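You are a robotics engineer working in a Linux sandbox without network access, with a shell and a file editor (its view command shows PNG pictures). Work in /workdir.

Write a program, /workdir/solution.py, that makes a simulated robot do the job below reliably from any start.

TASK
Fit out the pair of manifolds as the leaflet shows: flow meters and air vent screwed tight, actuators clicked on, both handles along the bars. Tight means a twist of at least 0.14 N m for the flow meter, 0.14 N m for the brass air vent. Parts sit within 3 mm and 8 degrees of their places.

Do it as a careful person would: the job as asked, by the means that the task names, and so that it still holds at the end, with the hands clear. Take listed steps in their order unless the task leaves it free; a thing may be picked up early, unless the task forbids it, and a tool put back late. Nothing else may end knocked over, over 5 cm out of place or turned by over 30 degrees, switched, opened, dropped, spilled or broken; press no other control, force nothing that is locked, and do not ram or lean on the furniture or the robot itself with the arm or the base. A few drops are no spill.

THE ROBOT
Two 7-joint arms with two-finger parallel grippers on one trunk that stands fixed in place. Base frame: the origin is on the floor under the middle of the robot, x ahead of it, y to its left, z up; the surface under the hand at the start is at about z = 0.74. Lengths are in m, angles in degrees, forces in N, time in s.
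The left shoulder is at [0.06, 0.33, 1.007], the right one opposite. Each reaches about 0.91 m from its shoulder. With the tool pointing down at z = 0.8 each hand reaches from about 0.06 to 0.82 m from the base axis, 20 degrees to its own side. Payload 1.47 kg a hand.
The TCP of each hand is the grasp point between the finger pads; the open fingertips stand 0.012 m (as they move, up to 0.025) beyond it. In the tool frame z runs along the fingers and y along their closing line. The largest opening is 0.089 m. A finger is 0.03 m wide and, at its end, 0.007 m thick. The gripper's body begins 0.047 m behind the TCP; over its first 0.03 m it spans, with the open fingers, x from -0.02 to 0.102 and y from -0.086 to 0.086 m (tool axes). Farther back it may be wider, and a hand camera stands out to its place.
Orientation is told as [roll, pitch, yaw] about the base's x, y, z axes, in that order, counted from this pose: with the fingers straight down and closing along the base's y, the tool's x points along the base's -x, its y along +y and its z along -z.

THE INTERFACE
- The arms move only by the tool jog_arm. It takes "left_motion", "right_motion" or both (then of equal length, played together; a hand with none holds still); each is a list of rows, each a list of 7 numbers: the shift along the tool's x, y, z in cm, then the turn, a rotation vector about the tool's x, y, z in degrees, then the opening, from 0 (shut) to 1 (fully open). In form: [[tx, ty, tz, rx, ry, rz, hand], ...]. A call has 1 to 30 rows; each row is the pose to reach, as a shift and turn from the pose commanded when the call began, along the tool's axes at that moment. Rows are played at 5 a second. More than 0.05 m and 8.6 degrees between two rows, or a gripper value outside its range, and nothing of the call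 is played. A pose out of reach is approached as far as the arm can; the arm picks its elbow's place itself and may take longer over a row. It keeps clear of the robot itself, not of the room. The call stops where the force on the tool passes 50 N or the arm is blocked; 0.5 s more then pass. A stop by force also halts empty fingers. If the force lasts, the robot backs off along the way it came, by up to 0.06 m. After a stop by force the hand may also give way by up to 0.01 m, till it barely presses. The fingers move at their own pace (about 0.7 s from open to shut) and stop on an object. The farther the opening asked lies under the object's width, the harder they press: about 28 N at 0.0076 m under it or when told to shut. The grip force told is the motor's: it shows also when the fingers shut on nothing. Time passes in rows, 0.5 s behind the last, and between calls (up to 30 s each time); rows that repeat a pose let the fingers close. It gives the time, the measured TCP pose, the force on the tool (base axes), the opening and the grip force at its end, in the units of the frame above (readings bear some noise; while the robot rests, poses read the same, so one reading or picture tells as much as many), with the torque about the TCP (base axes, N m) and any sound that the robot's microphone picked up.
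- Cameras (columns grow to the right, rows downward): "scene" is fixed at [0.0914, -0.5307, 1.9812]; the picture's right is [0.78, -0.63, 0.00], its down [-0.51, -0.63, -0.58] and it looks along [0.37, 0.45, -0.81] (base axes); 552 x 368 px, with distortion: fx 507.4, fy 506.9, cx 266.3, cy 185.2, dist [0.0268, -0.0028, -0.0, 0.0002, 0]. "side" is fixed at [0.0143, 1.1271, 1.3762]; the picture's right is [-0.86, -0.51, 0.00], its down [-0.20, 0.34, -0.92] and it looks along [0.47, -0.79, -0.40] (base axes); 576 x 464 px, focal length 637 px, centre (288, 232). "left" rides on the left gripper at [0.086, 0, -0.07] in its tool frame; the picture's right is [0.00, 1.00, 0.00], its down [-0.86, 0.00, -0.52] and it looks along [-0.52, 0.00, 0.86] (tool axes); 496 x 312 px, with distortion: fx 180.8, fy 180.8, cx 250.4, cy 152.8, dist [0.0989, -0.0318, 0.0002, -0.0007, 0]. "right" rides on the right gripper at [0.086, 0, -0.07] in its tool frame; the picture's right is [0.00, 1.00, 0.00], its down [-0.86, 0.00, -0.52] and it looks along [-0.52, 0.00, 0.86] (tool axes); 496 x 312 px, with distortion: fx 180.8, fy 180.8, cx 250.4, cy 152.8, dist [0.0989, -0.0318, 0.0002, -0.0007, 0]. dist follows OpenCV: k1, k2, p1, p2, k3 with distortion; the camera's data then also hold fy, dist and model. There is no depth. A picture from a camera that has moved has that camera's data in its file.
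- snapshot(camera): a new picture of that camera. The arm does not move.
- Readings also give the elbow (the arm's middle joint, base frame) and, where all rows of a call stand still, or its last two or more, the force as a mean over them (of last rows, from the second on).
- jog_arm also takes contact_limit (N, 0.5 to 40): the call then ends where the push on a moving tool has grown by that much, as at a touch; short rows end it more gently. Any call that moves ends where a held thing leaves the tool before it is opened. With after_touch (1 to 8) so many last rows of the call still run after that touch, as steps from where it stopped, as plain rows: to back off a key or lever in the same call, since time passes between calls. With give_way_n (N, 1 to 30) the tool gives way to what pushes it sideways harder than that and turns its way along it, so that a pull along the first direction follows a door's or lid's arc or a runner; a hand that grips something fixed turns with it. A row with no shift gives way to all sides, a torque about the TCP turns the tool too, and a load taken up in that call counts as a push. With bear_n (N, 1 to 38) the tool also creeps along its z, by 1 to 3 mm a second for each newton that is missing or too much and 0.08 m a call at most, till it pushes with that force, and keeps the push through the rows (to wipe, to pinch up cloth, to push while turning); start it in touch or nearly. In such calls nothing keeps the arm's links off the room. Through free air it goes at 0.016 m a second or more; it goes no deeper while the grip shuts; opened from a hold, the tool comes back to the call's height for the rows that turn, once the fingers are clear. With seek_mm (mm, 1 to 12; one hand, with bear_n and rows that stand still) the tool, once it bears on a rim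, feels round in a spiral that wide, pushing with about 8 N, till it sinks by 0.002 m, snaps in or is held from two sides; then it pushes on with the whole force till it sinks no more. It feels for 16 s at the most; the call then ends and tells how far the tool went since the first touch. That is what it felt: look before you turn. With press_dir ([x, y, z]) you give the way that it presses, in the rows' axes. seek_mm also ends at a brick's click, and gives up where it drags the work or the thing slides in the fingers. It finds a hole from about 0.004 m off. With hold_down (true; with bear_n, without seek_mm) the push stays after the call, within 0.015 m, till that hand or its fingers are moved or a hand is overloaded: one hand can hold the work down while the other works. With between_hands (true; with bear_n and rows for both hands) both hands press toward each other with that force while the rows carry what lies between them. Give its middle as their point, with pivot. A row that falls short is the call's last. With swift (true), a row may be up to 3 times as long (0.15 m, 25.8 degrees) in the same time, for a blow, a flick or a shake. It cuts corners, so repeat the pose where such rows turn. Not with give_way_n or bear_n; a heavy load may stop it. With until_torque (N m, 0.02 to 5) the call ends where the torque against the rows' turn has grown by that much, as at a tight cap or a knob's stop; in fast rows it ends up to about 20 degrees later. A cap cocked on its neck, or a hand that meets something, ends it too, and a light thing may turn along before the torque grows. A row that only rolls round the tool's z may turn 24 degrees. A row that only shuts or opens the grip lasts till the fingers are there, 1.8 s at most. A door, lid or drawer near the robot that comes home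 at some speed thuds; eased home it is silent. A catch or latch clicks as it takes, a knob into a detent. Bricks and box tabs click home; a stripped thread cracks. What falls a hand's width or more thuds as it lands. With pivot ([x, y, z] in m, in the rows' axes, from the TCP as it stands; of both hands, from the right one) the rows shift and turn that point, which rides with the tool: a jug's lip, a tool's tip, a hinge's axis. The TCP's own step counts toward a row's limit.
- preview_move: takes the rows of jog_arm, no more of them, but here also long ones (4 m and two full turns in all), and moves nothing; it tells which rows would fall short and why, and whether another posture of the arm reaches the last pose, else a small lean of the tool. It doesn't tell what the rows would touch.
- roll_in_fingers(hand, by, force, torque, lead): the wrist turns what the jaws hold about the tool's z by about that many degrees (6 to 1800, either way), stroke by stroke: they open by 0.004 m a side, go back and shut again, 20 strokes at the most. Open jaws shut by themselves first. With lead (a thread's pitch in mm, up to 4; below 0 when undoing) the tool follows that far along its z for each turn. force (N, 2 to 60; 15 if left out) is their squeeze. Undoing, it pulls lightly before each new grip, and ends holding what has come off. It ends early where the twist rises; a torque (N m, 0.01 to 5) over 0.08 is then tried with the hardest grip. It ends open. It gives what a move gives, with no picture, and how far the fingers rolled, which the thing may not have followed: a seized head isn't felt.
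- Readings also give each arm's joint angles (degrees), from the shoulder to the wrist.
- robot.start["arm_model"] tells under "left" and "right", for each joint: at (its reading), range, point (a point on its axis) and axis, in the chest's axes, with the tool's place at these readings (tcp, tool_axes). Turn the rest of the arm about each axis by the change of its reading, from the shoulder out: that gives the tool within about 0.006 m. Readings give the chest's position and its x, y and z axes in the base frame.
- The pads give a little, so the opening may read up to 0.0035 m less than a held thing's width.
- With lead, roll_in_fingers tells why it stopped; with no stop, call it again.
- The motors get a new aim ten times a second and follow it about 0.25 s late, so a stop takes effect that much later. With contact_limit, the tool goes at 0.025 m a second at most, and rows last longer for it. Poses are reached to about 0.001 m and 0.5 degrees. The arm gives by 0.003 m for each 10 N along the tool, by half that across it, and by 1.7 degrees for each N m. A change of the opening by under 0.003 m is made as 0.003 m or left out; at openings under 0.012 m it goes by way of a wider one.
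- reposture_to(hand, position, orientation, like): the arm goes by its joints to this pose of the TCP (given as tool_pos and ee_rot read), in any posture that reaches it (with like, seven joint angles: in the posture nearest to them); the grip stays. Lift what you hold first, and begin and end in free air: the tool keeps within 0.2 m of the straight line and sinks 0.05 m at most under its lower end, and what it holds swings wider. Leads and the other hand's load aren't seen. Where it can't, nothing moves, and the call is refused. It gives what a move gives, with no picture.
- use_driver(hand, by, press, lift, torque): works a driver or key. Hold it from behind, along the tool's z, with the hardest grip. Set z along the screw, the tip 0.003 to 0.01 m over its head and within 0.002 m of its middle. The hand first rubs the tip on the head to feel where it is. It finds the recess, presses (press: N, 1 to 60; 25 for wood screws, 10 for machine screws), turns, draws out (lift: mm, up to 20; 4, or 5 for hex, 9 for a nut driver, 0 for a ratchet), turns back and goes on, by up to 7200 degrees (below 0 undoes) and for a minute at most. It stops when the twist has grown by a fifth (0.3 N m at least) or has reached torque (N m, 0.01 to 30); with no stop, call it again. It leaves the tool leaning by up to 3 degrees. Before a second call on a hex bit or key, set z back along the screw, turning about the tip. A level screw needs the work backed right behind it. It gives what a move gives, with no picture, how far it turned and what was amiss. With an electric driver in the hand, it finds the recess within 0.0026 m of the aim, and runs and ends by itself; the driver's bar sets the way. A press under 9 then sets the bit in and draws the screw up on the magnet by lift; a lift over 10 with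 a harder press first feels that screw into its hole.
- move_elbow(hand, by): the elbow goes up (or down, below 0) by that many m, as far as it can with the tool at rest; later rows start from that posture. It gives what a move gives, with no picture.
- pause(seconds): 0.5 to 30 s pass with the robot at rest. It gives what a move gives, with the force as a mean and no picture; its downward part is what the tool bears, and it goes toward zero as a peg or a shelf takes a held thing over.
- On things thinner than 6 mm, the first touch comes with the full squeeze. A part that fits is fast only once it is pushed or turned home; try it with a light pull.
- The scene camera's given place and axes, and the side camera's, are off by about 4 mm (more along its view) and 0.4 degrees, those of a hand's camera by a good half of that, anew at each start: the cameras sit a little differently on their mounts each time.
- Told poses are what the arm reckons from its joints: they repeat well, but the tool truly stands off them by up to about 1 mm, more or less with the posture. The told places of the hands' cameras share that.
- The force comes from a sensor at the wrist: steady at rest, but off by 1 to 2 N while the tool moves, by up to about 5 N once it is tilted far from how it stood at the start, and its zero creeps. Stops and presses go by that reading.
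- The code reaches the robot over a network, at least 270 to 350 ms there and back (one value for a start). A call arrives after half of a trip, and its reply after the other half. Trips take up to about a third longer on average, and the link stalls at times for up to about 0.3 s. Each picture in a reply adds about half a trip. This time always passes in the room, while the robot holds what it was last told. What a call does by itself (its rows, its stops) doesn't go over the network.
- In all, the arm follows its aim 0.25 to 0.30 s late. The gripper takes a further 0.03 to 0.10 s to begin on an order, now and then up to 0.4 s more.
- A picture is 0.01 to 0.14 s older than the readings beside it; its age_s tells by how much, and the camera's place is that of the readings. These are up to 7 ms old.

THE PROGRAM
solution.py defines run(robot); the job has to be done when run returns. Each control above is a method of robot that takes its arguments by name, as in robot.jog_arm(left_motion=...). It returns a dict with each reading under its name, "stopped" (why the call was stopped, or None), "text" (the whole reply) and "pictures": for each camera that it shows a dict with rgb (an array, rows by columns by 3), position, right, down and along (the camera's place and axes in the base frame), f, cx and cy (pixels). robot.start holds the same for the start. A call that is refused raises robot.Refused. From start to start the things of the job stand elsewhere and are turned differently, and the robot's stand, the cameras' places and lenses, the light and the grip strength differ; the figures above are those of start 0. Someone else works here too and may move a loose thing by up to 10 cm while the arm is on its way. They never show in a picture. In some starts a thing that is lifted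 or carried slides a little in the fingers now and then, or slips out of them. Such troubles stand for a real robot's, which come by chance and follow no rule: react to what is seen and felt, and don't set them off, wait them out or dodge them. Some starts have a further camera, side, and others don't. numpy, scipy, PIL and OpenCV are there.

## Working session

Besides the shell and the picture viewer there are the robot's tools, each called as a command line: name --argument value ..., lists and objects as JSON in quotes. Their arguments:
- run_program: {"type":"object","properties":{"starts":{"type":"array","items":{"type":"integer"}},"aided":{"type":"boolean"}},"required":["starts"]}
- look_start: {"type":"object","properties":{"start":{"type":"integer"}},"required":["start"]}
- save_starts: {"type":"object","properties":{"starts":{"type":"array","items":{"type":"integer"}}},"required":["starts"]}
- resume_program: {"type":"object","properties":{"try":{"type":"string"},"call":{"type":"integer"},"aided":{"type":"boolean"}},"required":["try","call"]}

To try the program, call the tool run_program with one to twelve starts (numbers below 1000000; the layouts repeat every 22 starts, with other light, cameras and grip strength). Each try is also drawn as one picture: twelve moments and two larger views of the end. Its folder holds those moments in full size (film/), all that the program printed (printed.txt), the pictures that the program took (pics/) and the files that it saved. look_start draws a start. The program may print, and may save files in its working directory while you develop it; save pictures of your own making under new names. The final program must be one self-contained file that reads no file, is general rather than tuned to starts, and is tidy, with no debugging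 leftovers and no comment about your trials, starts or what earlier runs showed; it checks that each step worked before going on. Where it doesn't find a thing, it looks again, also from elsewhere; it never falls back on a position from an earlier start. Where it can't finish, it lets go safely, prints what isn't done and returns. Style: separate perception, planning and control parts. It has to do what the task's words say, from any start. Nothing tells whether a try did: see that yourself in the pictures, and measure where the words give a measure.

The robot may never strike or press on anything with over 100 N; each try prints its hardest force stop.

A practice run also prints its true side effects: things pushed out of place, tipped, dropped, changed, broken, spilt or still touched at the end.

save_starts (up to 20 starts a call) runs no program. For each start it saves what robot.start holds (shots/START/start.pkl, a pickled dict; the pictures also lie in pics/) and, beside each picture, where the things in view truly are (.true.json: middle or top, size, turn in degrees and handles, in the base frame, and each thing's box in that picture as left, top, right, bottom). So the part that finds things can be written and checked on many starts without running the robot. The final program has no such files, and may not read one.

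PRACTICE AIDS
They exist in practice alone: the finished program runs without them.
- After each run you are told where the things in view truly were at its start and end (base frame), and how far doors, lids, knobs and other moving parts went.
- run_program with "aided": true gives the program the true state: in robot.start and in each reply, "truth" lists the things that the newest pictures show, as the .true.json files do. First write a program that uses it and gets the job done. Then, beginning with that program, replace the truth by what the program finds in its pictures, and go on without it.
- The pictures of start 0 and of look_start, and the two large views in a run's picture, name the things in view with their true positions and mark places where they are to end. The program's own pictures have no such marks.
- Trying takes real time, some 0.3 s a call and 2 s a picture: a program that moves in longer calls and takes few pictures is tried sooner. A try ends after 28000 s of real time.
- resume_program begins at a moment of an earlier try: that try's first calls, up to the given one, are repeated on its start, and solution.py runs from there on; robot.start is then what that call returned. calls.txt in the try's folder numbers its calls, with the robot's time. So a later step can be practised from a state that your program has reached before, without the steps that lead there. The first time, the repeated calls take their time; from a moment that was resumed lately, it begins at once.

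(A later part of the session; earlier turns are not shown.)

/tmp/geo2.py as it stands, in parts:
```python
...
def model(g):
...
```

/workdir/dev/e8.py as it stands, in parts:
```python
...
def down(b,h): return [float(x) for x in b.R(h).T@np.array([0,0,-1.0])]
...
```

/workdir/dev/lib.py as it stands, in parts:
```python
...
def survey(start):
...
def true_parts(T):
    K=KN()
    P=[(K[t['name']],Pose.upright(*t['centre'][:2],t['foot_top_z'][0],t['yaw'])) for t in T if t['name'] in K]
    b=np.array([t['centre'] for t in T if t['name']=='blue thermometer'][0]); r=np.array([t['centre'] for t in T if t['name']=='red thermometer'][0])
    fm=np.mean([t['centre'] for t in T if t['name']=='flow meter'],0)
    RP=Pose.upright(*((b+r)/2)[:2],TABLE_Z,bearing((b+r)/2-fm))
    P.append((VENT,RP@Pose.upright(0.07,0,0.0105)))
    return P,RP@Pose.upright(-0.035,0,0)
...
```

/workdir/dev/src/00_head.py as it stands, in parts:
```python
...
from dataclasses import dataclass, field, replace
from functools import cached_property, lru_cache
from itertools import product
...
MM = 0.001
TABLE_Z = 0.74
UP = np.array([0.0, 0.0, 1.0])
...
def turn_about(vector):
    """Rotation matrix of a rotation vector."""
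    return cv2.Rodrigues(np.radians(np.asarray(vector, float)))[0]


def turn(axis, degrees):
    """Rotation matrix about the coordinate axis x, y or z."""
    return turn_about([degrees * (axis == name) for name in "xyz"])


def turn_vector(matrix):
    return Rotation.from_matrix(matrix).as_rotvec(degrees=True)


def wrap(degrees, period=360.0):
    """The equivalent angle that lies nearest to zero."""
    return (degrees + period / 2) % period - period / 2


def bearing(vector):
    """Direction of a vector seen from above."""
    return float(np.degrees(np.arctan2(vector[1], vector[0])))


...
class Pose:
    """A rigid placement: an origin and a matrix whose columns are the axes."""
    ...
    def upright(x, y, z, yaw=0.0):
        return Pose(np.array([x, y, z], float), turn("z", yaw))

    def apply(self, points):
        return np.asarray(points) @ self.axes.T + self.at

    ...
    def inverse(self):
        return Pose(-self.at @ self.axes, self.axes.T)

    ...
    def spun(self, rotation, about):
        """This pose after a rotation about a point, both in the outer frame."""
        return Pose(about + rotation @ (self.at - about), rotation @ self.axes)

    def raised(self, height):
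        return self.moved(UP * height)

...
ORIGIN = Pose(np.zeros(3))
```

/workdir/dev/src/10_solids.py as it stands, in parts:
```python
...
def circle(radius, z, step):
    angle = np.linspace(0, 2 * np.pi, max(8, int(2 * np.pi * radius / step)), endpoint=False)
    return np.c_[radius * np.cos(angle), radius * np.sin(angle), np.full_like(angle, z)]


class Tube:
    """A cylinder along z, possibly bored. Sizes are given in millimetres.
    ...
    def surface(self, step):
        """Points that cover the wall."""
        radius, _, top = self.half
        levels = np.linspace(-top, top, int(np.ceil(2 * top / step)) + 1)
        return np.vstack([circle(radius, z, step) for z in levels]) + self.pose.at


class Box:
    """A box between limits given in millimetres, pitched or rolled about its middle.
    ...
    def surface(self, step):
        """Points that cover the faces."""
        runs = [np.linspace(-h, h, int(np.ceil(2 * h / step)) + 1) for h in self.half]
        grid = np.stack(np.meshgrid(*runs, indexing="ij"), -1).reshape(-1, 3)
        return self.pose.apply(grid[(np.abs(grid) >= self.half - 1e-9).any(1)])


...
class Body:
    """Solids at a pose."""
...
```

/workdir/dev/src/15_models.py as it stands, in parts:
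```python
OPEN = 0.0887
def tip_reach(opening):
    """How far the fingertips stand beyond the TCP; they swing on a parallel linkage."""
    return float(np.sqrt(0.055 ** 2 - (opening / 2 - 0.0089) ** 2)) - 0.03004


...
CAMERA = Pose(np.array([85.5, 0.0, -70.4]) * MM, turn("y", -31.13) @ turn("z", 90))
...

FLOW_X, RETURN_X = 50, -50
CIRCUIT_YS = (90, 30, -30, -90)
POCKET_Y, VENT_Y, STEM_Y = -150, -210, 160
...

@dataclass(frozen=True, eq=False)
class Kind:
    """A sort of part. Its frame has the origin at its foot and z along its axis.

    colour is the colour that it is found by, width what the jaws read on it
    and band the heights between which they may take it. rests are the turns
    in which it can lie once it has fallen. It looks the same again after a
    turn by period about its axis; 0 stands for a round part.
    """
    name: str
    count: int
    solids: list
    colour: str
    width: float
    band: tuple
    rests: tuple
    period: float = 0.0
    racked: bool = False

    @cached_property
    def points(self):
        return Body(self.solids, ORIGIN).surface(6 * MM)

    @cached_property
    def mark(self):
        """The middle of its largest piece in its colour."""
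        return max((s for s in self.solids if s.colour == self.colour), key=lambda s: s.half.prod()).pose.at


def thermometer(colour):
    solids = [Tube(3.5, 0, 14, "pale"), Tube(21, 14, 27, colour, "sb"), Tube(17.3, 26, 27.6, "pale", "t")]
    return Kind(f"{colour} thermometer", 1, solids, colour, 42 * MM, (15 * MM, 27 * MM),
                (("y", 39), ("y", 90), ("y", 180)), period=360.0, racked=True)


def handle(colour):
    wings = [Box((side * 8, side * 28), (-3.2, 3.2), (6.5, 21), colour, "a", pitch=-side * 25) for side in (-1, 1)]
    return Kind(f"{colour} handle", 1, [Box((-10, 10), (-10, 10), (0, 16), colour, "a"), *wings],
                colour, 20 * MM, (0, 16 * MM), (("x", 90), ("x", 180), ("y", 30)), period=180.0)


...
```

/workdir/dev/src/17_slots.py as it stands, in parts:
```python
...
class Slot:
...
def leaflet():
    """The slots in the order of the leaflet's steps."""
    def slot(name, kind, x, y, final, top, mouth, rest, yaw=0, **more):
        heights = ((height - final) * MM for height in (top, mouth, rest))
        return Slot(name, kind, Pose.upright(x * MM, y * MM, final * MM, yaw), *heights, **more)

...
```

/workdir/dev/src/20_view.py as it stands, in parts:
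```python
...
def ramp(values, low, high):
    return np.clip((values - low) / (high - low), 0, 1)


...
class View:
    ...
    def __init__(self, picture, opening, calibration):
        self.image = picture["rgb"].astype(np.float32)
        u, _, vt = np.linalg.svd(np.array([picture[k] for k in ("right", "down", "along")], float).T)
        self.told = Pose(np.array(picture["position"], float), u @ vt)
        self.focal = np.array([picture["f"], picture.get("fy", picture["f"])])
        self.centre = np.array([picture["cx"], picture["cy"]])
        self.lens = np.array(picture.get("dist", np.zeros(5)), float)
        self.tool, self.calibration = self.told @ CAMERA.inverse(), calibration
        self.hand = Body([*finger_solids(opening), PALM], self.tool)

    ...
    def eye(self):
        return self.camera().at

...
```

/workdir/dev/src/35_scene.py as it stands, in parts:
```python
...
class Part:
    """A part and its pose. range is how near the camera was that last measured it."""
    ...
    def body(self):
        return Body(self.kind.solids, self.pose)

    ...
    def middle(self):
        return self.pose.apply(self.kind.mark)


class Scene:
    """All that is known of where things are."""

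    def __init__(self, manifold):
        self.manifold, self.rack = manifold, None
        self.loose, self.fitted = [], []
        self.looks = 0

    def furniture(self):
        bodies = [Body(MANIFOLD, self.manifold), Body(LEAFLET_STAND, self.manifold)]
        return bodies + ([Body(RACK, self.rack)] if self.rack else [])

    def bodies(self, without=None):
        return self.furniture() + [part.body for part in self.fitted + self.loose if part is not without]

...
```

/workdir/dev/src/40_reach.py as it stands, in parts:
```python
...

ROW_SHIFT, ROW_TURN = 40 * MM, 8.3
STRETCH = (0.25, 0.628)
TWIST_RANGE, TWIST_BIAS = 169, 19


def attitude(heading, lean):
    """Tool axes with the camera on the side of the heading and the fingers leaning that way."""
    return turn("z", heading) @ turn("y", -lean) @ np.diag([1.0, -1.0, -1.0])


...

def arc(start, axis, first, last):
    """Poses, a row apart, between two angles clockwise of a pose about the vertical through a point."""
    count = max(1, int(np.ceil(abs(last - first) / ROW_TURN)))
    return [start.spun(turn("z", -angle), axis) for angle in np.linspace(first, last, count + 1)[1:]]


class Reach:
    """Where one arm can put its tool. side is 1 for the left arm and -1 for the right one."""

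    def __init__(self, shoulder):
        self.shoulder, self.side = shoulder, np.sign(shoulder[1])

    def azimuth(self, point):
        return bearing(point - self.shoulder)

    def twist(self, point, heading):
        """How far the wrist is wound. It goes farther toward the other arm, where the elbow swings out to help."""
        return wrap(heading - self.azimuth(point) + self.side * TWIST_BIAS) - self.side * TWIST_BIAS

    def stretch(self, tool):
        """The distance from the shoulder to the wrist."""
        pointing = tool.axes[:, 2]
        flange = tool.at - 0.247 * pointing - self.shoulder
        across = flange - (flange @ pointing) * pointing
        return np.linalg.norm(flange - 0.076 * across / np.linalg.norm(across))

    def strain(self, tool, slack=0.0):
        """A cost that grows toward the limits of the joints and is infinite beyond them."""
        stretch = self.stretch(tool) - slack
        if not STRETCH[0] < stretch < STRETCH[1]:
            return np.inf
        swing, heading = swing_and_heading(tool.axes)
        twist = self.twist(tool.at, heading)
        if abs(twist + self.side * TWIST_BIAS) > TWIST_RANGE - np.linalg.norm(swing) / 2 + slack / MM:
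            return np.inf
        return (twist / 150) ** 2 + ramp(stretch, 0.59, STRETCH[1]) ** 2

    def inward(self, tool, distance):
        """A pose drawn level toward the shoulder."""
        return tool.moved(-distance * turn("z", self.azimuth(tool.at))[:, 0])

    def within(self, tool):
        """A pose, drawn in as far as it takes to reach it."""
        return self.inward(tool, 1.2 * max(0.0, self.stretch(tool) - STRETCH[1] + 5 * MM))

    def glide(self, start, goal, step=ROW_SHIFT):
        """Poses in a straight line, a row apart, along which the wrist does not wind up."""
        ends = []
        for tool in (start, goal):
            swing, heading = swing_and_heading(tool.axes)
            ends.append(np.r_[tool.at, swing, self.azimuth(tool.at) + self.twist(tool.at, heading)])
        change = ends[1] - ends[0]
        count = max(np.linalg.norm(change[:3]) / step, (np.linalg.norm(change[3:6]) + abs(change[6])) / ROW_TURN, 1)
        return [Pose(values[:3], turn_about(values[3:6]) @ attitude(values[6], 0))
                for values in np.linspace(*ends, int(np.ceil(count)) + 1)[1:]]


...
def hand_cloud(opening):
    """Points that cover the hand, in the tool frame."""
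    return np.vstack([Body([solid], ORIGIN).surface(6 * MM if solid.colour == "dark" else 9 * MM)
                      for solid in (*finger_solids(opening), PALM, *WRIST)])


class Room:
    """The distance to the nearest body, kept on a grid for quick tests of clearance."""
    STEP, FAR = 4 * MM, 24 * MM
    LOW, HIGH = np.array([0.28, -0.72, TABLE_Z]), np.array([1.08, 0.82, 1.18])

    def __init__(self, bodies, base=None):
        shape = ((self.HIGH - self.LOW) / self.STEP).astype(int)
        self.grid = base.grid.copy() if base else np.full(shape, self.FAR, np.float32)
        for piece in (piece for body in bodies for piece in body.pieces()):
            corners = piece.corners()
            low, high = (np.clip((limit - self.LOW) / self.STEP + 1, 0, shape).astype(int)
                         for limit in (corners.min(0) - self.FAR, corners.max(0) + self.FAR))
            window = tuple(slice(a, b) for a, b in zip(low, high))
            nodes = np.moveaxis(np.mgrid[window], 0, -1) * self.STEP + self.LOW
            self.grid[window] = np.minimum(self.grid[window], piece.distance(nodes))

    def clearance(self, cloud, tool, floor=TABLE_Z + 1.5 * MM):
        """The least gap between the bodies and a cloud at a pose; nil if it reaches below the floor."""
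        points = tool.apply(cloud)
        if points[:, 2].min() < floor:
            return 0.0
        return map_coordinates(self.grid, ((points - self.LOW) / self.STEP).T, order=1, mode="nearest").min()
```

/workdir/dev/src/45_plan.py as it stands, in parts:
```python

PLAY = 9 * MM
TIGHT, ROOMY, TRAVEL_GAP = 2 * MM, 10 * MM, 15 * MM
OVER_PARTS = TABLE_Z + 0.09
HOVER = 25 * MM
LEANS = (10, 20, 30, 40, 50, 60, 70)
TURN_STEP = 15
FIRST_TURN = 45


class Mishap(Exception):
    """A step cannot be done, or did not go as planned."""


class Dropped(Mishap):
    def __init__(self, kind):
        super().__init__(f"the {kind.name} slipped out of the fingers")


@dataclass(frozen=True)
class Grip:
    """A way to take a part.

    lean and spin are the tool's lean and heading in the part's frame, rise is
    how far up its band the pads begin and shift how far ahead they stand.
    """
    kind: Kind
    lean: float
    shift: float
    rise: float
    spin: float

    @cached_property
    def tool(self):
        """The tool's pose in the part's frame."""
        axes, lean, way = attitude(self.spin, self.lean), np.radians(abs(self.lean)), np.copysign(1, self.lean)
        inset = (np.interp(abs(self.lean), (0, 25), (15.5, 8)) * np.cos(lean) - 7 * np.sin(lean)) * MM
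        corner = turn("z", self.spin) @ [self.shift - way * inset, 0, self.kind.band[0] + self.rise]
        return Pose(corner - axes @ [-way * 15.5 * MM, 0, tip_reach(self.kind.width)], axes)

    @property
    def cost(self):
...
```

```bash
cd /workdir && cp -r dev/src /tmp/src_old && cat > dev/ed.py <<'E'
D='/workdir/dev/src/'
def sub(f,a,b):
    s=open(D+f).read(); assert s.count(a)==1,(f,s.count(a),a); open(D+f,'w').write(s.replace(a,b))
def between(f,a,b,new):
    s=open(D+f).read(); assert s.count(a)==1,(f,s.count(a),a); i=s.index(a); j=s.index(b,i) if b else len(s); open(D+f,'w').write(s[:i]+new+s[j:])
E
python - <<'E'
exec(open('dev/ed.py').read())
sub('00_head.py','''def wrap(''','''def squared(columns):
    """The rotation matrix nearest to three roughly perpendicular unit vectors."""
    u, _, vt = np.linalg.svd(np.array(columns, float).T)
    return u @ vt


def wrap(''')
sub('20_view.py','''        u, _, vt = np.linalg.svd(np.array([picture[k] for k in ("right", "down", "along")], float).T)
        self.told = Pose(np.array(picture["position"], float), u @ vt)
''','''        self.told = Pose(np.array(picture["position"], float), squared([picture[k] for k in ("right", "down", "along")]))
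''')
sub('15_models.py','''
FLOW_X, RETURN_X''','''FOREARM = [Tube(38, -40, 86, "pale"), Box((0, 150), (-36, 36), (-36, 62), "pale")]

FLOW_X, RETURN_X''')
between('15_models.py','@dataclass(frozen=True, eq=False)\nclass Kind',None,'''@dataclass(frozen=True, eq=False)
class Kind:
    """A sort of part. Its frame has the origin at its foot and z along its axis.

    colour is the colour that it is found by. While it stands, the jaws take it
    between the heights of band and read width. tilts are the angles at which
    its axis comes to rest, each with the range from which it settles there.
    Once it has fallen, the jaws take it at the height hold, and across its
    wings if it has a span. It looks the same again after a turn by period
    about its axis; 0 stands for a round part.
    """
    name: str
    count: int
    solids: list
    colour: str
    width: float
    band: tuple
    tilts: tuple
    hold: float
    span: float = 0.0
    period: float = 0.0
    racked: bool = False

    @cached_property
    def points(self):
        return Body(self.solids, ORIGIN).surface(6 * MM)

    @cached_property
    def mark(self):
        """The middle of its largest piece in its colour."""
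        return max((s for s in self.solids if s.colour == self.colour), key=lambda s: s.half.prod()).pose.at

    @cached_property
    def rests(self):
        return [Rest(self, *tilt) for tilt in self.tilts]


@dataclass(frozen=True, eq=False)
class Rest:
    """One way in which a part rests on a level top.

    Its ground frame is upright, on that top, right under where the jaws take the part.
    """
    kind: Kind
    tilt: float
    settles: tuple

    @cached_property
    def pose(self):
        """The part's pose in the ground frame."""
        axes = turn("y", self.tilt) @ turn("z", 90 * bool(self.tilt and self.kind.span))
        return Pose(-np.array([axes[0, 2] * self.kind.hold, 0, (self.kind.points @ axes[2]).min()]), axes)

    @property
    def width(self):
        return self.kind.span if self.tilt and self.kind.span else self.kind.width

    @property
    def band(self):
        height = self.pose.apply(UP * self.kind.hold)[2]
        return (max(0.0, height - 14 * MM), height) if self.tilt else self.kind.band

    @property
    def round(self):
        """Whether the jaws can take the part from every side."""
        return self.tilt in (0, 180) and not self.kind.span

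    def ground(self, pose):
        """The ground frame of a part at a pose."""
        pointer = 0 if self.tilt in (0, 180) else 2
        axes = turn("z", bearing(pose.axes[:, pointer]) - bearing(self.pose.axes[:, pointer]))
        return Pose(pose.apply(UP * self.kind.hold) - axes @ self.pose.apply(UP * self.kind.hold), axes)


def thermometer(colour):
    solids = [Tube(3.5, 0, 14, "pale"), Tube(21, 14, 27, colour, "sb"), Tube(17.3, 26, 27.6, "pale", "t")]
    return Kind(f"{colour} thermometer", 1, solids, colour, 42 * MM, (15 * MM, 27 * MM),
                ((0, (0, 3)), (39, (10, 60)), (90, (80, 102)), (180, (170, 180))), 21 * MM, period=360.0, racked=True)


def handle(colour):
    wings = [Box((side * 8, side * 28), (-3.2, 3.2), (6.5, 21), colour, "a", pitch=-side * 25) for side in (-1, 1)]
    return Kind(f"{colour} handle", 1, [Box((-10, 10), (-10, 10), (0, 16), colour, "a"), *wings], colour, 20 * MM,
                (0, 16 * MM), ((0, (0, 22)), (90, (75, 120)), (180, (178, 180))), 12 * MM, span=58 * MM, period=180.0)


FLOW_METER = Kind("flow meter", 4,
                  [Tube(7.5, 0, 12, "brass"), Tube(14.2, 12, 19.5, "brass"), Tube(12.3, 19.5, 39, "dark", "ts"),
                   Tube(7.85, 39, 66.5, "pale", "ts"), Tube(6, 66.5, 69, None)],
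                  "dark", 24.5 * MM, (20.5 * MM, 40 * MM), ((0, (0, 3)), (93, (86, 100))), 40 * MM, racked=True)
VENT = Kind("air vent", 1,
            [Tube(7.5, 0, 12, "brass", "s"), Tube(12, 12, 21, "brass"), Tube(15.7, 21, 56.6, "brass", "tsb"),
             Tube(10, 56.6, 60, "brass"), Tube(4.9, 60, 67, "dark", "ts")],
            "brass", 31.6 * MM, (24 * MM, 56 * MM), ((0, (0, 3)), (90, (83, 97))), 42 * MM, racked=True)
RING = Kind("lock ring", 4, [Tube(16.6, 0, 14.5, "red", "tsbi", 12.6)],
            "red", 32.8 * MM, (0, 15 * MM), ((0, (0, 40)), (90, (85, 95))), 15 * MM)
ACTUATOR = Kind("actuator", 4,
                [Tube(18, 0, 17.2, None), Tube(21, 17.2, 47.8, "pale", "sb"), Tube(19, 47.8, 51, "pale"),
                 Tube(11, 48, 52.2, "blue", "t")],
                "blue", 41.5 * MM, (19 * MM, 47 * MM), ((0, (0, 18)), (90, (82, 108)), (180, (175, 180))), 36 * MM)
BLUE_THERMOMETER, RED_THERMOMETER = thermometer("blue"), thermometer("red")
BLUE_HANDLE, RED_HANDLE = handle("blue"), handle("red")
KINDS = (FLOW_METER, VENT, RING, ACTUATOR, BLUE_THERMOMETER, RED_THERMOMETER, BLUE_HANDLE, RED_HANDLE)
''')

between('40_reach.py','ROW_SHIFT, ROW_TURN','def attitude','''ROW_SHIFT, ROW_TURN = 40 * MM, 8.3
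STRETCH = (0.25, 0.638)
TWIST_RANGE, TWIST_BIAS = 169, 19
HOME_JOINTS = [0, -20, 0, 125, 0, 75, 0]


''')
sub('40_reach.py','''def arc(''','''def slant(tool):
    """How far the fingers lean from straight down."""
    return 180 - tool.tilt


def arc(''')
between('40_reach.py','class Reach:','    def azimuth','''class Reach:
    """Where one arm can put its tool, and in what posture. side is 1 for the left arm and -1 for the right one."""

    def __init__(self, model, chest):
        self.told, self.limits = np.array(model["at"]), np.array(model["range"])
        self.points, self.axes = chest.apply(model["point"]), np.array(model["axis"]) @ chest.axes.T
        self.told_tool = chest @ Pose(np.array(model["tcp"]), squared(model["tool_axes"]))
        self.shoulder, self.side = self.points[0], np.sign(self.points[0, 1])
        self.home = Pose(np.array([0.42, 0.42 * self.side, 1.03]), attitude(0, 0))

    def chain(self, joints):
        """The tool's pose, a point on each joint's axis and those axes."""
        turns = Rotation.from_rotvec(self.axes * (joints - self.told)[:, None], degrees=True).as_matrix()
        moved, points, axes = ORIGIN, [], []
        for point, axis, rotation in zip(self.points, self.axes, turns):
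            points.append(moved.apply(point))
            axes.append(moved.axes @ axis)
            moved = moved @ Pose(point - rotation @ point, rotation)
        return moved @ self.told_tool, np.array(points), np.array(axes)

    def follow(self, joints, poses):
        """The joint angles at each of some poses, which the arm reaches by the least change of its joints."""
        for pose in poses:
            tool, points, axes = self.chain(joints)
            slopes = np.vstack([np.cross(axes, tool.at - points).T, axes.T])
            miss = np.r_[pose.at - tool.at, cv2.Rodrigues(pose.axes @ tool.axes.T)[0][:, 0]]
            joints = joints + np.degrees(slopes.T @ np.linalg.solve(slopes @ slopes.T + 1e-5 * np.eye(6), miss))
            yield joints

    def posture(self, joints, *corners):
        """The joint angles after gliding through some poses."""
        for corner in corners:
            *_, joints = self.follow(joints, [*self.glide(self.chain(joints)[0], corner), corner])
        return joints

    def gate(self, lean):
        """A free pose straight ahead of the shoulder. There the lean can change without flipping the wrist."""
        return Pose(self.shoulder + [0.56, 0, -0.02], attitude(0, lean))

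    @lru_cache(maxsize=None)
    def gate_posture(self, lean):
        return self.posture(np.array(HOME_JOINTS, float), self.gate(lean))

    def sound(self, joints):
        """Whether a posture has the elbow bent, the wrist unflipped and room in the joints that bend."""
        room = np.minimum(joints - self.limits[:, 0], self.limits[:, 1] - joints)
        return joints[3] > 38 and abs(joints[4]) < 115 and room[1::2].min() > 4

    def forearm(self, joints):
        """The forearm's frame at the wrist: z along the axis that the wrist bends about, x toward the elbow."""
        _, points, axes = self.chain(joints)
        back = axes[4] * np.sign(axes[4] @ (points[3] - points[5]))
        return Pose(points[5], np.c_[back, np.cross(axes[5], back), axes[5]])

''')
sub('40_reach.py','ramp(stretch, 0.59, STRETCH[1]) ** 2','2 * ramp(stretch, 0.59, STRETCH[1]) ** 2')
sub('40_reach.py','STRETCH[1] + 5 * MM))','STRETCH[1] + 10 * MM))')
sub('40_reach.py','''class Room:''','''FOREARM_CLOUD = Body(FOREARM, ORIGIN).surface(12 * MM)


class Room:''')

open(D+'45_plan.py','w').write('''

PLAY = 9 * MM
TIGHT, ROOMY, TRAVEL_GAP, FOREARM_GAP = 2 * MM, 10 * MM, 15 * MM, 10 * MM
OVER_PARTS = TABLE_Z + 0.09
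HOVER = 25 * MM
LOW_WRIST, STEEP = 25, 42
TURN_STEP, FINE_STEP = 15, 5
FIRST_TURN = 45
AWKWARD = 7.0
BERTHS = np.array(list(product(np.arange(0.46, 0.67, 0.05), np.arange(-0.53, 0.58, 0.055), [TABLE_Z])))


class Mishap(Exception):
    """A step cannot be done, or did not go as planned."""


@dataclass(frozen=True)
class Grip:
    """A way to take a resting part.

    lean and spin are the tool's lean and heading in the ground frame, rise is
    how far up the band the pads begin and shift how far ahead they stand.
    """
    rest: Rest
    lean: float
    shift: float
    rise: float
    spin: float

    @cached_property
    def tool(self):
        """The tool's pose in the ground frame."""
        axes, lean, way = attitude(self.spin, self.lean), np.radians(abs(self.lean)), np.copysign(1, self.lean)
        inset = (np.interp(abs(self.lean), (0, 25), (15.5, 8)) * np.cos(lean) - 7 * np.sin(lean)) * MM
        corner = turn("z", self.spin) @ [self.shift - way * inset, 0, self.rest.band[0] + self.rise]
        return Pose(corner - axes @ [-way * 15.5 * MM, 0, tip_reach(self.rest.width)], axes)

    @property
    def cost(self):
        lean = abs(self.lean) / 20 + max(0, self.lean - STEEP) / 10 + (self.lean < 0) / 2
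        return lean + (self.rise + abs(self.shift)) / (8 * MM)


@lru_cache(maxsize=None)
def grips(rest, step=TURN_STEP):
    """The grips for a rest, with headings so many degrees apart."""
    backward = (-25, -20, -10, 0) if rest.tilt else (-10, -7.5, -5, -2.5, 0)
    stances = [*product(range(0, 66, min(step, 10))[1:], [0]), *product(backward, (0, 4 * MM, 8 * MM))]
    rises = [rise for rise in np.array([2.5, 7, 13, 20]) * MM if rise < max(np.ptp(rest.band) - 7 * MM, 3 * MM)]
    spins = range(0, 360, step if rest.round else 180)
    return [Grip(rest, *stance, *more) for stance in stances for more in product(rises, spins)]


@dataclass(frozen=True)
class Fetch:
    """Which hand takes which part and how, and for what slot; for none if it is only to be put down elsewhere.

    The last back metres of the hand's way run along the fingers.
    """
    hand: str
    part: Part
    grip: Grip
    back: float
    slot: Slot

    @property
    def tool(self):
        return self.part.ground @ self.grip.tool

    @property
    def opening(self):
        return self.grip.rest.width + PLAY

    def load(self, tool):
        """The part as the jaws hold it once they have shut at a pose, squared it and brought it to their middle."""
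        held = tool.inverse() @ self.part.pose
        middle = (tool.inverse() @ self.part.ground).apply(UP * np.mean(self.grip.rest.band))
        if self.part.kind.span and not self.grip.rest.tilt:
            square = np.cross(held.axes[:, 1], [0, np.sign(held.axes[1, 1]), 0])
        else:
            square = np.cross(held.axes[:, 2], [0, -held.axes[1, 2], 0])
        held = held.spun(turn_about(np.degrees(square)), middle).moved([0, -middle[1], 0])
        return Load(self.part.kind, held, self.grip.rest.width)

    def way(self):
        """The tool's poses from the grip to where the fingertips are over all loose parts."""
        drawn = self.tool.moved(-self.back * self.tool.axes[:, 2])
        lowest = drawn.apply(hand_cloud(self.grip.rest.width))[:, 2].min()
        level = max(OVER_PARTS, self.part.body.corners()[:, 2].max() + 15 * MM) + 3 * MM
        return [self.tool, *[drawn] * bool(self.back), drawn.raised(level - lowest)]


@dataclass(frozen=True)
class Load:
    """A part between the jaws, with its pose in the tool frame."""
    kind: Kind
    pose: Pose
    width: float

    @property
    def points(self):
        return self.pose.apply(self.kind.points)

    def key(self):
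        """What tells this hold from others."""
        return tuple(np.r_[self.pose.at * 10, self.pose.axes[:, 2], self.pose.axes[:, 0] * bool(self.kind.period)].round(2))


def cheapest(options, *costs):
    """The option with the least sum of the costs, and that sum. Later costs are reckoned only where they matter."""
    best, least = None, np.inf
    for total, option in sorted(((costs[0](option), option) for option in options), key=lambda pair: pair[0]):
        for cost in costs[1:]:
            if total < least:
                total += cost(option)
        if total < least:
            best, least = option, total
    return best, least


def crowding(room, opening, way):
    """A cost that grows as a hand passes closer to things on a way that only shifts it; infinite if too close."""
    gap = ROOMY
    for start, end in zip(way, way[1:]):
        for shift in np.linspace(0, end.at - start.at, 2 + int(np.linalg.norm(end.at - start.at) / (14 * MM))):
            gap = min(gap, room.clearance(hand_cloud(opening), start.moved(shift)))
            if gap < TIGHT:
                return np.inf
    return 5 * ((ROOMY - gap) / (ROOMY - TIGHT)) ** 2


def forearm_gap(reach, room, joints):
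    return room.clearance(FOREARM_CLOUD, reach.forearm(joints), TABLE_Z + FOREARM_GAP)


def cramping(reach, room, way):
    """A cost that grows as the forearm comes closer to things on a way down; infinite for an unsound posture."""
    if slant(way[0]) < LOW_WRIST and reach.stretch(way[0]) < 0.62:
        return 0.0
    joints, gap = reach.gate_posture(round(slant(way[0]))), Room.FAR
    for pose in way[::-1]:
        joints = reach.posture(joints, pose)
        gap = min(gap, forearm_gap(reach, room, joints))
        if gap < FOREARM_GAP or not reach.sound(joints):
            return np.inf
    return 2 * ramp(gap, Room.FAR, FOREARM_GAP) + (joints[4] / 90) ** 2


class Planner:
    """Chooses hands, grips and ways that the arms can reach and that keep clear of the scene.

    failures are the tool poses of grips that have come to nothing.
    """

    def __init__(self, scene, reaches):
        self.scene, self.reaches, self.failures = scene, reaches, []
        self.fixed = Room(scene.furniture()[:2])

    def room(self, *without):
        return Room(self.scene.bodies(*without)[2:], self.fixed)

    def column(self, hand, room, opening, tool, height):
        """The cost of bringing a hand straight down to a pose from a height above it."""
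        way, reach = [tool, tool.raised(height)], self.reaches[hand]
        return cheapest([way], lambda _: max(map(reach.strain, way)), partial(crowding, room, opening),
                        partial(cramping, reach, room))[1]

    def seating(self, hand, load, slot, room):
        """The best turn of a held part in its slot, and its cost."""
        rest, lean = (self.scene.manifold @ slot.place).raised(slot.rest), load.pose.inverse().tilt

        @lru_cache(maxsize=None)
        def cost(angle):
            tool = rest @ Pose.upright(0, 0, 0, angle) @ load.pose.inverse()
            return self.column(hand, room, load.width + PLAY, tool, slot.top - slot.rest + HOVER)

        first_turn = range(0, FIRST_TURN + 1, TURN_STEP) if slot.fastening == "thread" else (0,)
        return cheapest(range(0, 360, int(load.kind.period) or TURN_STEP) if lean > 104 else [],
                        lambda angle: (180 - lean) / 20, lambda angle: max(cost((angle - back) % 360) for back in first_turn))

    def berthing(self, hand, load, room):
        """The tool's pose at which to put a held part down on a free spot, as upright as can be, and its cost."""
        reach, ring = self.reaches[hand], np.vstack([circle(radius, 10 * MM, 15 * MM) for radius in (0.02, 0.045)])
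        free = [spot for spot in BERTHS if spot[1] * reach.side > -0.1 and room.clearance(ring, Pose(spot)) > 0.02]
        free = sorted(free, key=lambda spot: np.linalg.norm(spot[:2] - reach.gate(0).at[:2]))[:12]
        options = []
        for lean in range(-25, 71, 5):
            tool = Pose(np.zeros(3), attitude(0, lean))
            foot, tips = (tool.apply(points)[:, 2].min() for points in (load.points, hand_cloud(load.width)))
            tilt, height = (tool @ load.pose).tilt, -min(foot, tips - 2 * MM)
            for rest in (rest for rest in load.kind.rests if rest.settles[0] <= tilt <= rest.settles[1]):
                cost = rest.tilt / 10 + (abs(lean) + 2 * abs(tilt - rest.tilt)) / 20 + (foot + height) / (4 * MM)
                options += [(cost + abs(aside) / 90 + order / 20,
                             Pose(spot + UP * height, attitude(reach.azimuth(spot) + aside, lean)))
                            for order, spot in enumerate(free) for aside in (0, 25, -25, 90, -90)
                            if abs(aside) == 90 or lean > 30 or not rest.tilt]
        best, cost = cheapest(options, lambda option: option[0],
                              lambda option: self.column(hand, room, load.width + PLAY, option[1], 0.09))
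        return best and best[1], cost

    def best_fetch(self, parts, slot, ignored=()):
        """The best way to take one of some parts, to go straight into a slot or else to be put down."""
        rooms, known = lru_cache(maxsize=None)(lambda part: self.room(part, *ignored)), {}

        def delivery(fetch):
            load = fetch.load(fetch.tool)
            key = (fetch.hand, *load.key())
            if key not in known and slot:
                known[key] = self.seating(fetch.hand, load, slot, rooms(slot.base and slot.base.part))[1]
            elif key not in known:
                known[key] = self.berthing(fetch.hand, load, rooms(None))[1]
            return known[key]

        def repetition(fetch):
            changes = (tool.inverse() @ fetch.tool for tool in self.failures)
            return 2.0 * sum(np.linalg.norm(change.at) < 10 * MM and np.trace(change.axes) > 2.9 for change in changes)

        for step in (TURN_STEP, FINE_STEP):
            options = [Fetch(hand, part, grip, back, slot) for hand, part in product(self.reaches, parts)
                       if np.linalg.norm(part.pose.at - self.reaches[hand].shoulder) < 0.93
                       for grip in grips(part.rest, step) for back in (0, 45 * MM)[:1 + (grip.lean > 0)]]
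            best, cost = cheapest(
                options,
                lambda f: f.grip.cost + bool(f.back) / 2 + (f.part.pose.at[1] * self.reaches[f.hand].side < -0.1),
                lambda f: self.reaches[f.hand].strain(f.tool),
                repetition,
                delivery,
                lambda f: self.reaches[f.hand].strain(f.way()[-1]) / 10,
                lambda f: crowding(rooms(f.part), f.opening, f.way()),
                lambda f: cramping(self.reaches[f.hand], rooms(f.part), f.way()))
            if cost < AWKWARD:
                break
        return best

    def fetch(self, slot, parts):
        """What to take next for a slot: one of some parts, or else a loose part that is in the way of them."""
        for goal in (slot, None):
            if fetch := self.best_fetch(parts, goal):
                return fetch
        for goal in (slot, None):
            if fetch := self.best_fetch(parts, goal, self.scene.loose):
                others = [part for part in self.scene.loose if part is not fetch.part]
                if clearing := self.best_fetch([part for part in others if self.blocks(Room([part.body]), fetch)], None):
                    return clearing
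        raise Mishap(f"there is no way to take the {slot.kind.name}")

    def blocks(self, room, fetch):
        way = fetch.way()
        return np.isinf(crowding(room, fetch.opening, way) + cramping(self.reaches[fetch.hand], room, way))

    def allows(self, fetch, planned):
        """Whether a fetch still holds good now that its part, planned at some pose, has been measured anew."""
        change = planned.inverse() @ fetch.part.pose
        return (np.linalg.norm(change.at) < 12 * MM and np.linalg.norm(turn_vector(change.axes)) < 12
                and self.reaches[fetch.hand].strain(fetch.tool, 3 * MM) < np.inf
                and not self.blocks(self.room(fetch.part), fetch))

    def stance(self, slot, busy):
        """The hand, the tool's pose and the clockwise sweep with which to screw a part in."""
        room, rest = self.room(slot.part), (self.scene.manifold @ slot.place).raised(slot.rest)

        @lru_cache(maxsize=None)
        def cost(hand, grip):
            return self.column(hand, room, slot.kind.width + PLAY, rest @ grip.tool, 0.06)

        def sweep_cost(option):
            hand, grip, sweep = option
            return max(cost(hand, replace(grip, spin=(grip.spin - back) % 360)) for back in range(0, sweep + 1, TURN_STEP))

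        options = product(self.reaches, grips(slot.kind.rests[0]), (45, 60, 75, 90, 105))
        best, _ = cheapest(options, lambda o: (o[0] != busy) + o[1].cost + 400 / o[2], sweep_cost)
        if best is None:
            raise Mishap(f"there is no room to turn the {slot.name}")
        return best[0], rest @ best[1].tool, best[2]

    def pressing(self, part, busy):
        """The hand and the tool's pose with which the shut fingertips rest on a part's top."""
        room = self.room(part)
        top = np.array([*part.pose.at[:2], part.body.corners()[:, 2].max()])

        def tool(heading, lean):
            axes = attitude(heading, lean)
            return Pose(top - axes @ [-15.5 * MM * (lean > 0), 0, tip_reach(0)], axes)

        best, _ = cheapest(product(self.reaches, range(0, 360, TURN_STEP), (0, 10, 20, 30)),
                           lambda o: (o[0] != busy) + o[2] / 8,
                           lambda o: self.column(o[0], room, 0.0, tool(*o[1:]), HOVER))
        if best is None:
            raise Mishap(f"there is no room to press on the {part.kind.name}")
        return best[0], tool(*best[1:])

    def viewpoint(self, hand, target, aside, lean, distance):
        """A free pose from which a hand's camera sees a target, with its heading turned aside from the arm's."""
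        reach, room = self.reaches[hand], self.room()
        axes = attitude(reach.azimuth(target) + aside, lean)
        tool = reach.within(Pose(target - axes @ CAMERA.apply([0, 0, distance]), axes))
        for back in np.arange(0, 0.3, 0.02):
            pose = reach.inward(tool, back).raised(back / 3)
            if reach.strain(pose) < np.inf and room.clearance(hand_cloud(OPEN), pose, OVER_PARTS) > TRAVEL_GAP + 4 * MM:
                return pose
        raise Mishap("there is no room to look from")

    def route(self, hand, joints, start, goal, cloud):
        """Corners of a free way between two poses: straight up, across and straight down.

        A steep lean is taken on and given up at the arm's gate. A way that
        ends in a sound posture goes before one that does not.
        """
        reach, room, unsound = self.reaches[hand], self.room(), []
        gates = [reach.gate(round(slant(end))) for end in (start, goal)]

        def free(a, b, gap, floor):
            return all(reach.strain(pose, 4 * MM) < np.inf and room.clearance(cloud, pose, floor) > gap
                       for pose in reach.glide(a, b, 15 * MM))

        detours = (None,) if max(slant(start), slant(goal)) > STEEP else (0.0, 0.08, 0.16, None)
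        for level, detour in product(np.arange(0.85, 1.12, 0.03), detours):
            out, over = (reach.within(end.raised(level - end.at[2])) if end.at[2] < level - MM else end
                         for end in (start, goal))
            middle = reach.glide(out, over, 5 * MM)
            between = gates if detour is None else [reach.within(reach.inward(middle[len(middle) // 2], detour))]
            across = [out, *between * (detour != 0), over]
            if not (all(free(a, b, TRAVEL_GAP, OVER_PARTS) for a, b in zip([out, *across], across))
                    and all(free(end, above, 0.5 * MM, TABLE_Z) for end, above in ((start, out), (goal, over)))):
                continue
            corners = [corner for corner in across if corner is not start and corner is not goal] + [goal]
            poses = [pose for a, b in zip([start, *corners], corners) for pose in reach.glide(a, b)]
            postures = list(reach.follow(joints, poses))
            if min(forearm_gap(reach, room, posture) for posture in postures) > FOREARM_GAP / 2:
                if all(map(reach.sound, postures[-1:])):
                    return corners
                unsound.append(corners)
        if not unsound:
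            raise Mishap("there is no free way")
        return unsound[0]
''')
sub('00_head.py','cached_property, lru_cache','cached_property, lru_cache, partial')
sub('35_scene.py','''        return self.pose.apply(self.kind.mark)

''','''        return self.pose.apply(self.kind.mark)

    @property
    def rest(self):
        return min(self.kind.rests, key=lambda rest: abs(rest.tilt - self.pose.tilt))

    @property
    def ground(self):
        return self.rest.ground(self.pose)

''')
sub('35_scene.py','''    def bodies(self, without=None):
        return self.furniture() + [part.body for part in self.fitted + self.loose if part is not without]''','''    def bodies(self, *without):
        return self.furniture() + [part.body for part in self.fitted + self.loose if part not in without]''')
E
cat > /tmp/p1.py <<'E'
exec(open('/workdir/dev/lib.py').read())
st=pickle.load(open('/workdir/shots/0/start.pkl','rb'))
RE={h:Reach(st['arm_model'][h],Pose(np.array(st['chest position']),squared(st['chest axes']))) for h in ('left','right')}
def layout(s):
    V,T,M=survey(s); P,R=true_parts(T)
    S=Scene(M); S.rack=R; S.loose=[Part(k,p if k.period!=360 else p@Pose.upright(0,0,0,90)) if k.period else Part(k,Pose(p.at,M.axes)) for k,p in P]
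    return S
def play(s,S,slots):
    t=time.time(); M=S.manifold
    PL=Planner(S,RE); out=[]; at={h:r.home for h,r in RE.items()}; Q={h:r.posture(np.array(HOME_JOINTS,float),r.home) for h,r in RE.items()}
    def go(h,goal,cloud):
        try: r=PL.route(h,Q[h],at[h],goal,cloud)
        except Mishap as e: out.append('ROUTE!'); r=[goal]
        Q[h]=RE[h].posture(Q[h],*r); at[h]=goal
        if not RE[h].sound(Q[h]): out.append(f'UNSOUND{np.round(Q[h]).astype(int)}'); Q[h]=RE[h].posture(RE[h].gate_posture(round(slant(goal))),goal)
    for sl in slots:
      for _ in range(4):
        t1=time.time()
        try: f=PL.fetch(sl,[p for p in S.loose if p.kind is sl.kind])
        except Mishap as e: out.append(f'FAIL {sl.name}'); break
        t1=time.time()-t1
        c1=crowding(PL.room(f.part),f.opening,f.way())
        go(f.hand,f.way()[-1],hand_cloud(f.opening))
        L=f.load(f.tool); S.loose.remove(f.part); cl=np.vstack([hand_cloud(L.width),L.points])
        o=f'{sl.name[0]}{sl.name[-1]}:{f.hand[0]}{f.grip.lean}'+(f'+{f.grip.rise*1000:.0f}' if f.grip.rise>0.003 else '')+'b'*bool(f.back)+(f's{f.grip.shift*1000:.0f}' if f.grip.shift else '')+(f'(gap{10-8*(c1/5)**.5:.1f})' if c1>1.2 else '')+(f'[{t1:.0f}s]' if t1>4 else '')
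        if f.slot is None:
            tl,c=PL.berthing(f.hand,L,PL.room()); go(f.hand,tl.raised(0.09),cl)
            p=Part(L.kind,tl@L.pose); r=[r for r in L.kind.rests if r.settles[0]<=p.pose.tilt<=r.settles[1]][0]
            out.append(f'{o}>STAGE {L.kind.name} l{slant(tl):.0f} tilt{p.pose.tilt:.0f}')
            g=r.ground(p.pose); p.pose=Pose(np.r_[g.at[:2],TABLE_Z],g.axes)@r.pose; S.loose.append(p); continue
        a,c=PL.seating(f.hand,L,sl,PL.room(sl.base and sl.base.part))
        tool=M@sl.place@Pose.upright(0,0,0,a)@L.pose.inverse()
        go(f.hand,tool.raised(sl.top+HOVER),cl)
        f.part.pose=M@sl.place; sl.part=f.part; S.fitted.append(f.part)
        o+=(f'(s{c-slant(tool)/20:.1f})' if c-slant(tool)/20>2.5 else '')+(f'>l{slant(tool):.0f}' if f.grip.rest.tilt else '')
        if sl.fastening=='thread':
            h,tl,sw=PL.stance(sl,f.hand); o+=f'/{h[0]}{180-tl.tilt:.0f}x{sw}'
            go(h,tl.raised(0.06),hand_cloud(f.opening))
        if sl.fastening=='click':
            h,tl=PL.pressing(f.part,f.hand); o+=f'/{h[0]}{180-tl.tilt:.0f}'*int(slant(tl)>1)
            go(h,tl.raised(HOVER),hand_cloud(0.0))
        out.append(o); break
    print(s,'%.0fs'%(time.time()-t),*out,flush=True)
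if sys.argv[0].endswith('p1.py'):
    for s in eval(sys.argv[1]): play(s,layout(s),leaflet())
E
export OMP_NUM_THREADS=1; (timeout 550 python /tmp/p1.py "[22,23,24]" > /tmp/o1 2>&1 & timeout 550 python /tmp/p1.py "[25,40,42]" > /tmp/o2 2>&1; wait); cat /tmp/o1 /tmp/o2
```

```text
22 20s f1:l20/l10x105 f2:r20/l20x105 f3:r20/r30x105 f4:r10/r20x105 at:r0/r10x105 l4:l20 l3:l20 l2:l40 l1:l-7.5+7s8(gap2.6)[4s] a4:l0 a3:l0 a2:l0 a1:l0 br:r0 rr:r0 be:l0+7 re:l0+7
23 18s f1:r30/l10x105 f2:r20/l20x105 f3:r20/r30x105 f4:r10/r20x105 at:r20/r10x105 l4:l20 l3:l20+7 l2:l40b l1:l50b(gap4.8) UNSOUND[-135  -78   86   98 -102  -93  126] a4:l0 a3:l0 a2:l0 a1:l-7.5s4 br:r0 rr:r10 be:l0+7 re:l0+7
24 16s f1:r30/l10x105 f2:r20/l20x105 f3:r20/r30x105 f4:r10/r20x105 at:r0/r10x105 l4:l20 l3:l20 l2:l30b UNSOUND[ -11   82  -23   17 -103  -62  103] l1:l55b UNSOUND[ 163  -43 -145   80 -206  -64  201] a4:l0 a3:l0 a2:l0 a1:l0 br:r0 rr:r0 be:l10+7 re:l0+7
25 17s f1:l20/l10x105 f2:r20/l20x105 f3:r20/r30x105 f4:r10/r20x105 at:r0/r10x105 l4:l20 l3:l20 l2:l20 l1:l50b UNSOUND[-189  -41  215   84  155  -63 -164] a4:l0 a3:l0 a2:l0 a1:l0 br:r0 rr:r0 be:l0+7 re:l0+7
40 22s f1:r10/l0x105 f2:r10/r10x105 f3:r0/r0x105 f4:r0/r0x105 at:r0/r0x105 l4:l20 l3:l20 l2:l40b l1:l-2.5+7s8(gap4.0)[8s] a4:l0 a3:l0 a2:l0 a1:l0 br:r0 rr:r0 be:l0+7 re:l0+7
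42 21s f1:l10/l10x105 f2:r20/l20x105 f3:r20/r30x105 f4:r10/r20x105 at:r0/r10x105 l4:l20 l3:l20+7 l2:l40 FAIL lock ring 1 a4:l0 a3:l0 a2:l0 a1:l0 br:r0 rr:r0 be:l0+7 re:l0+7
```

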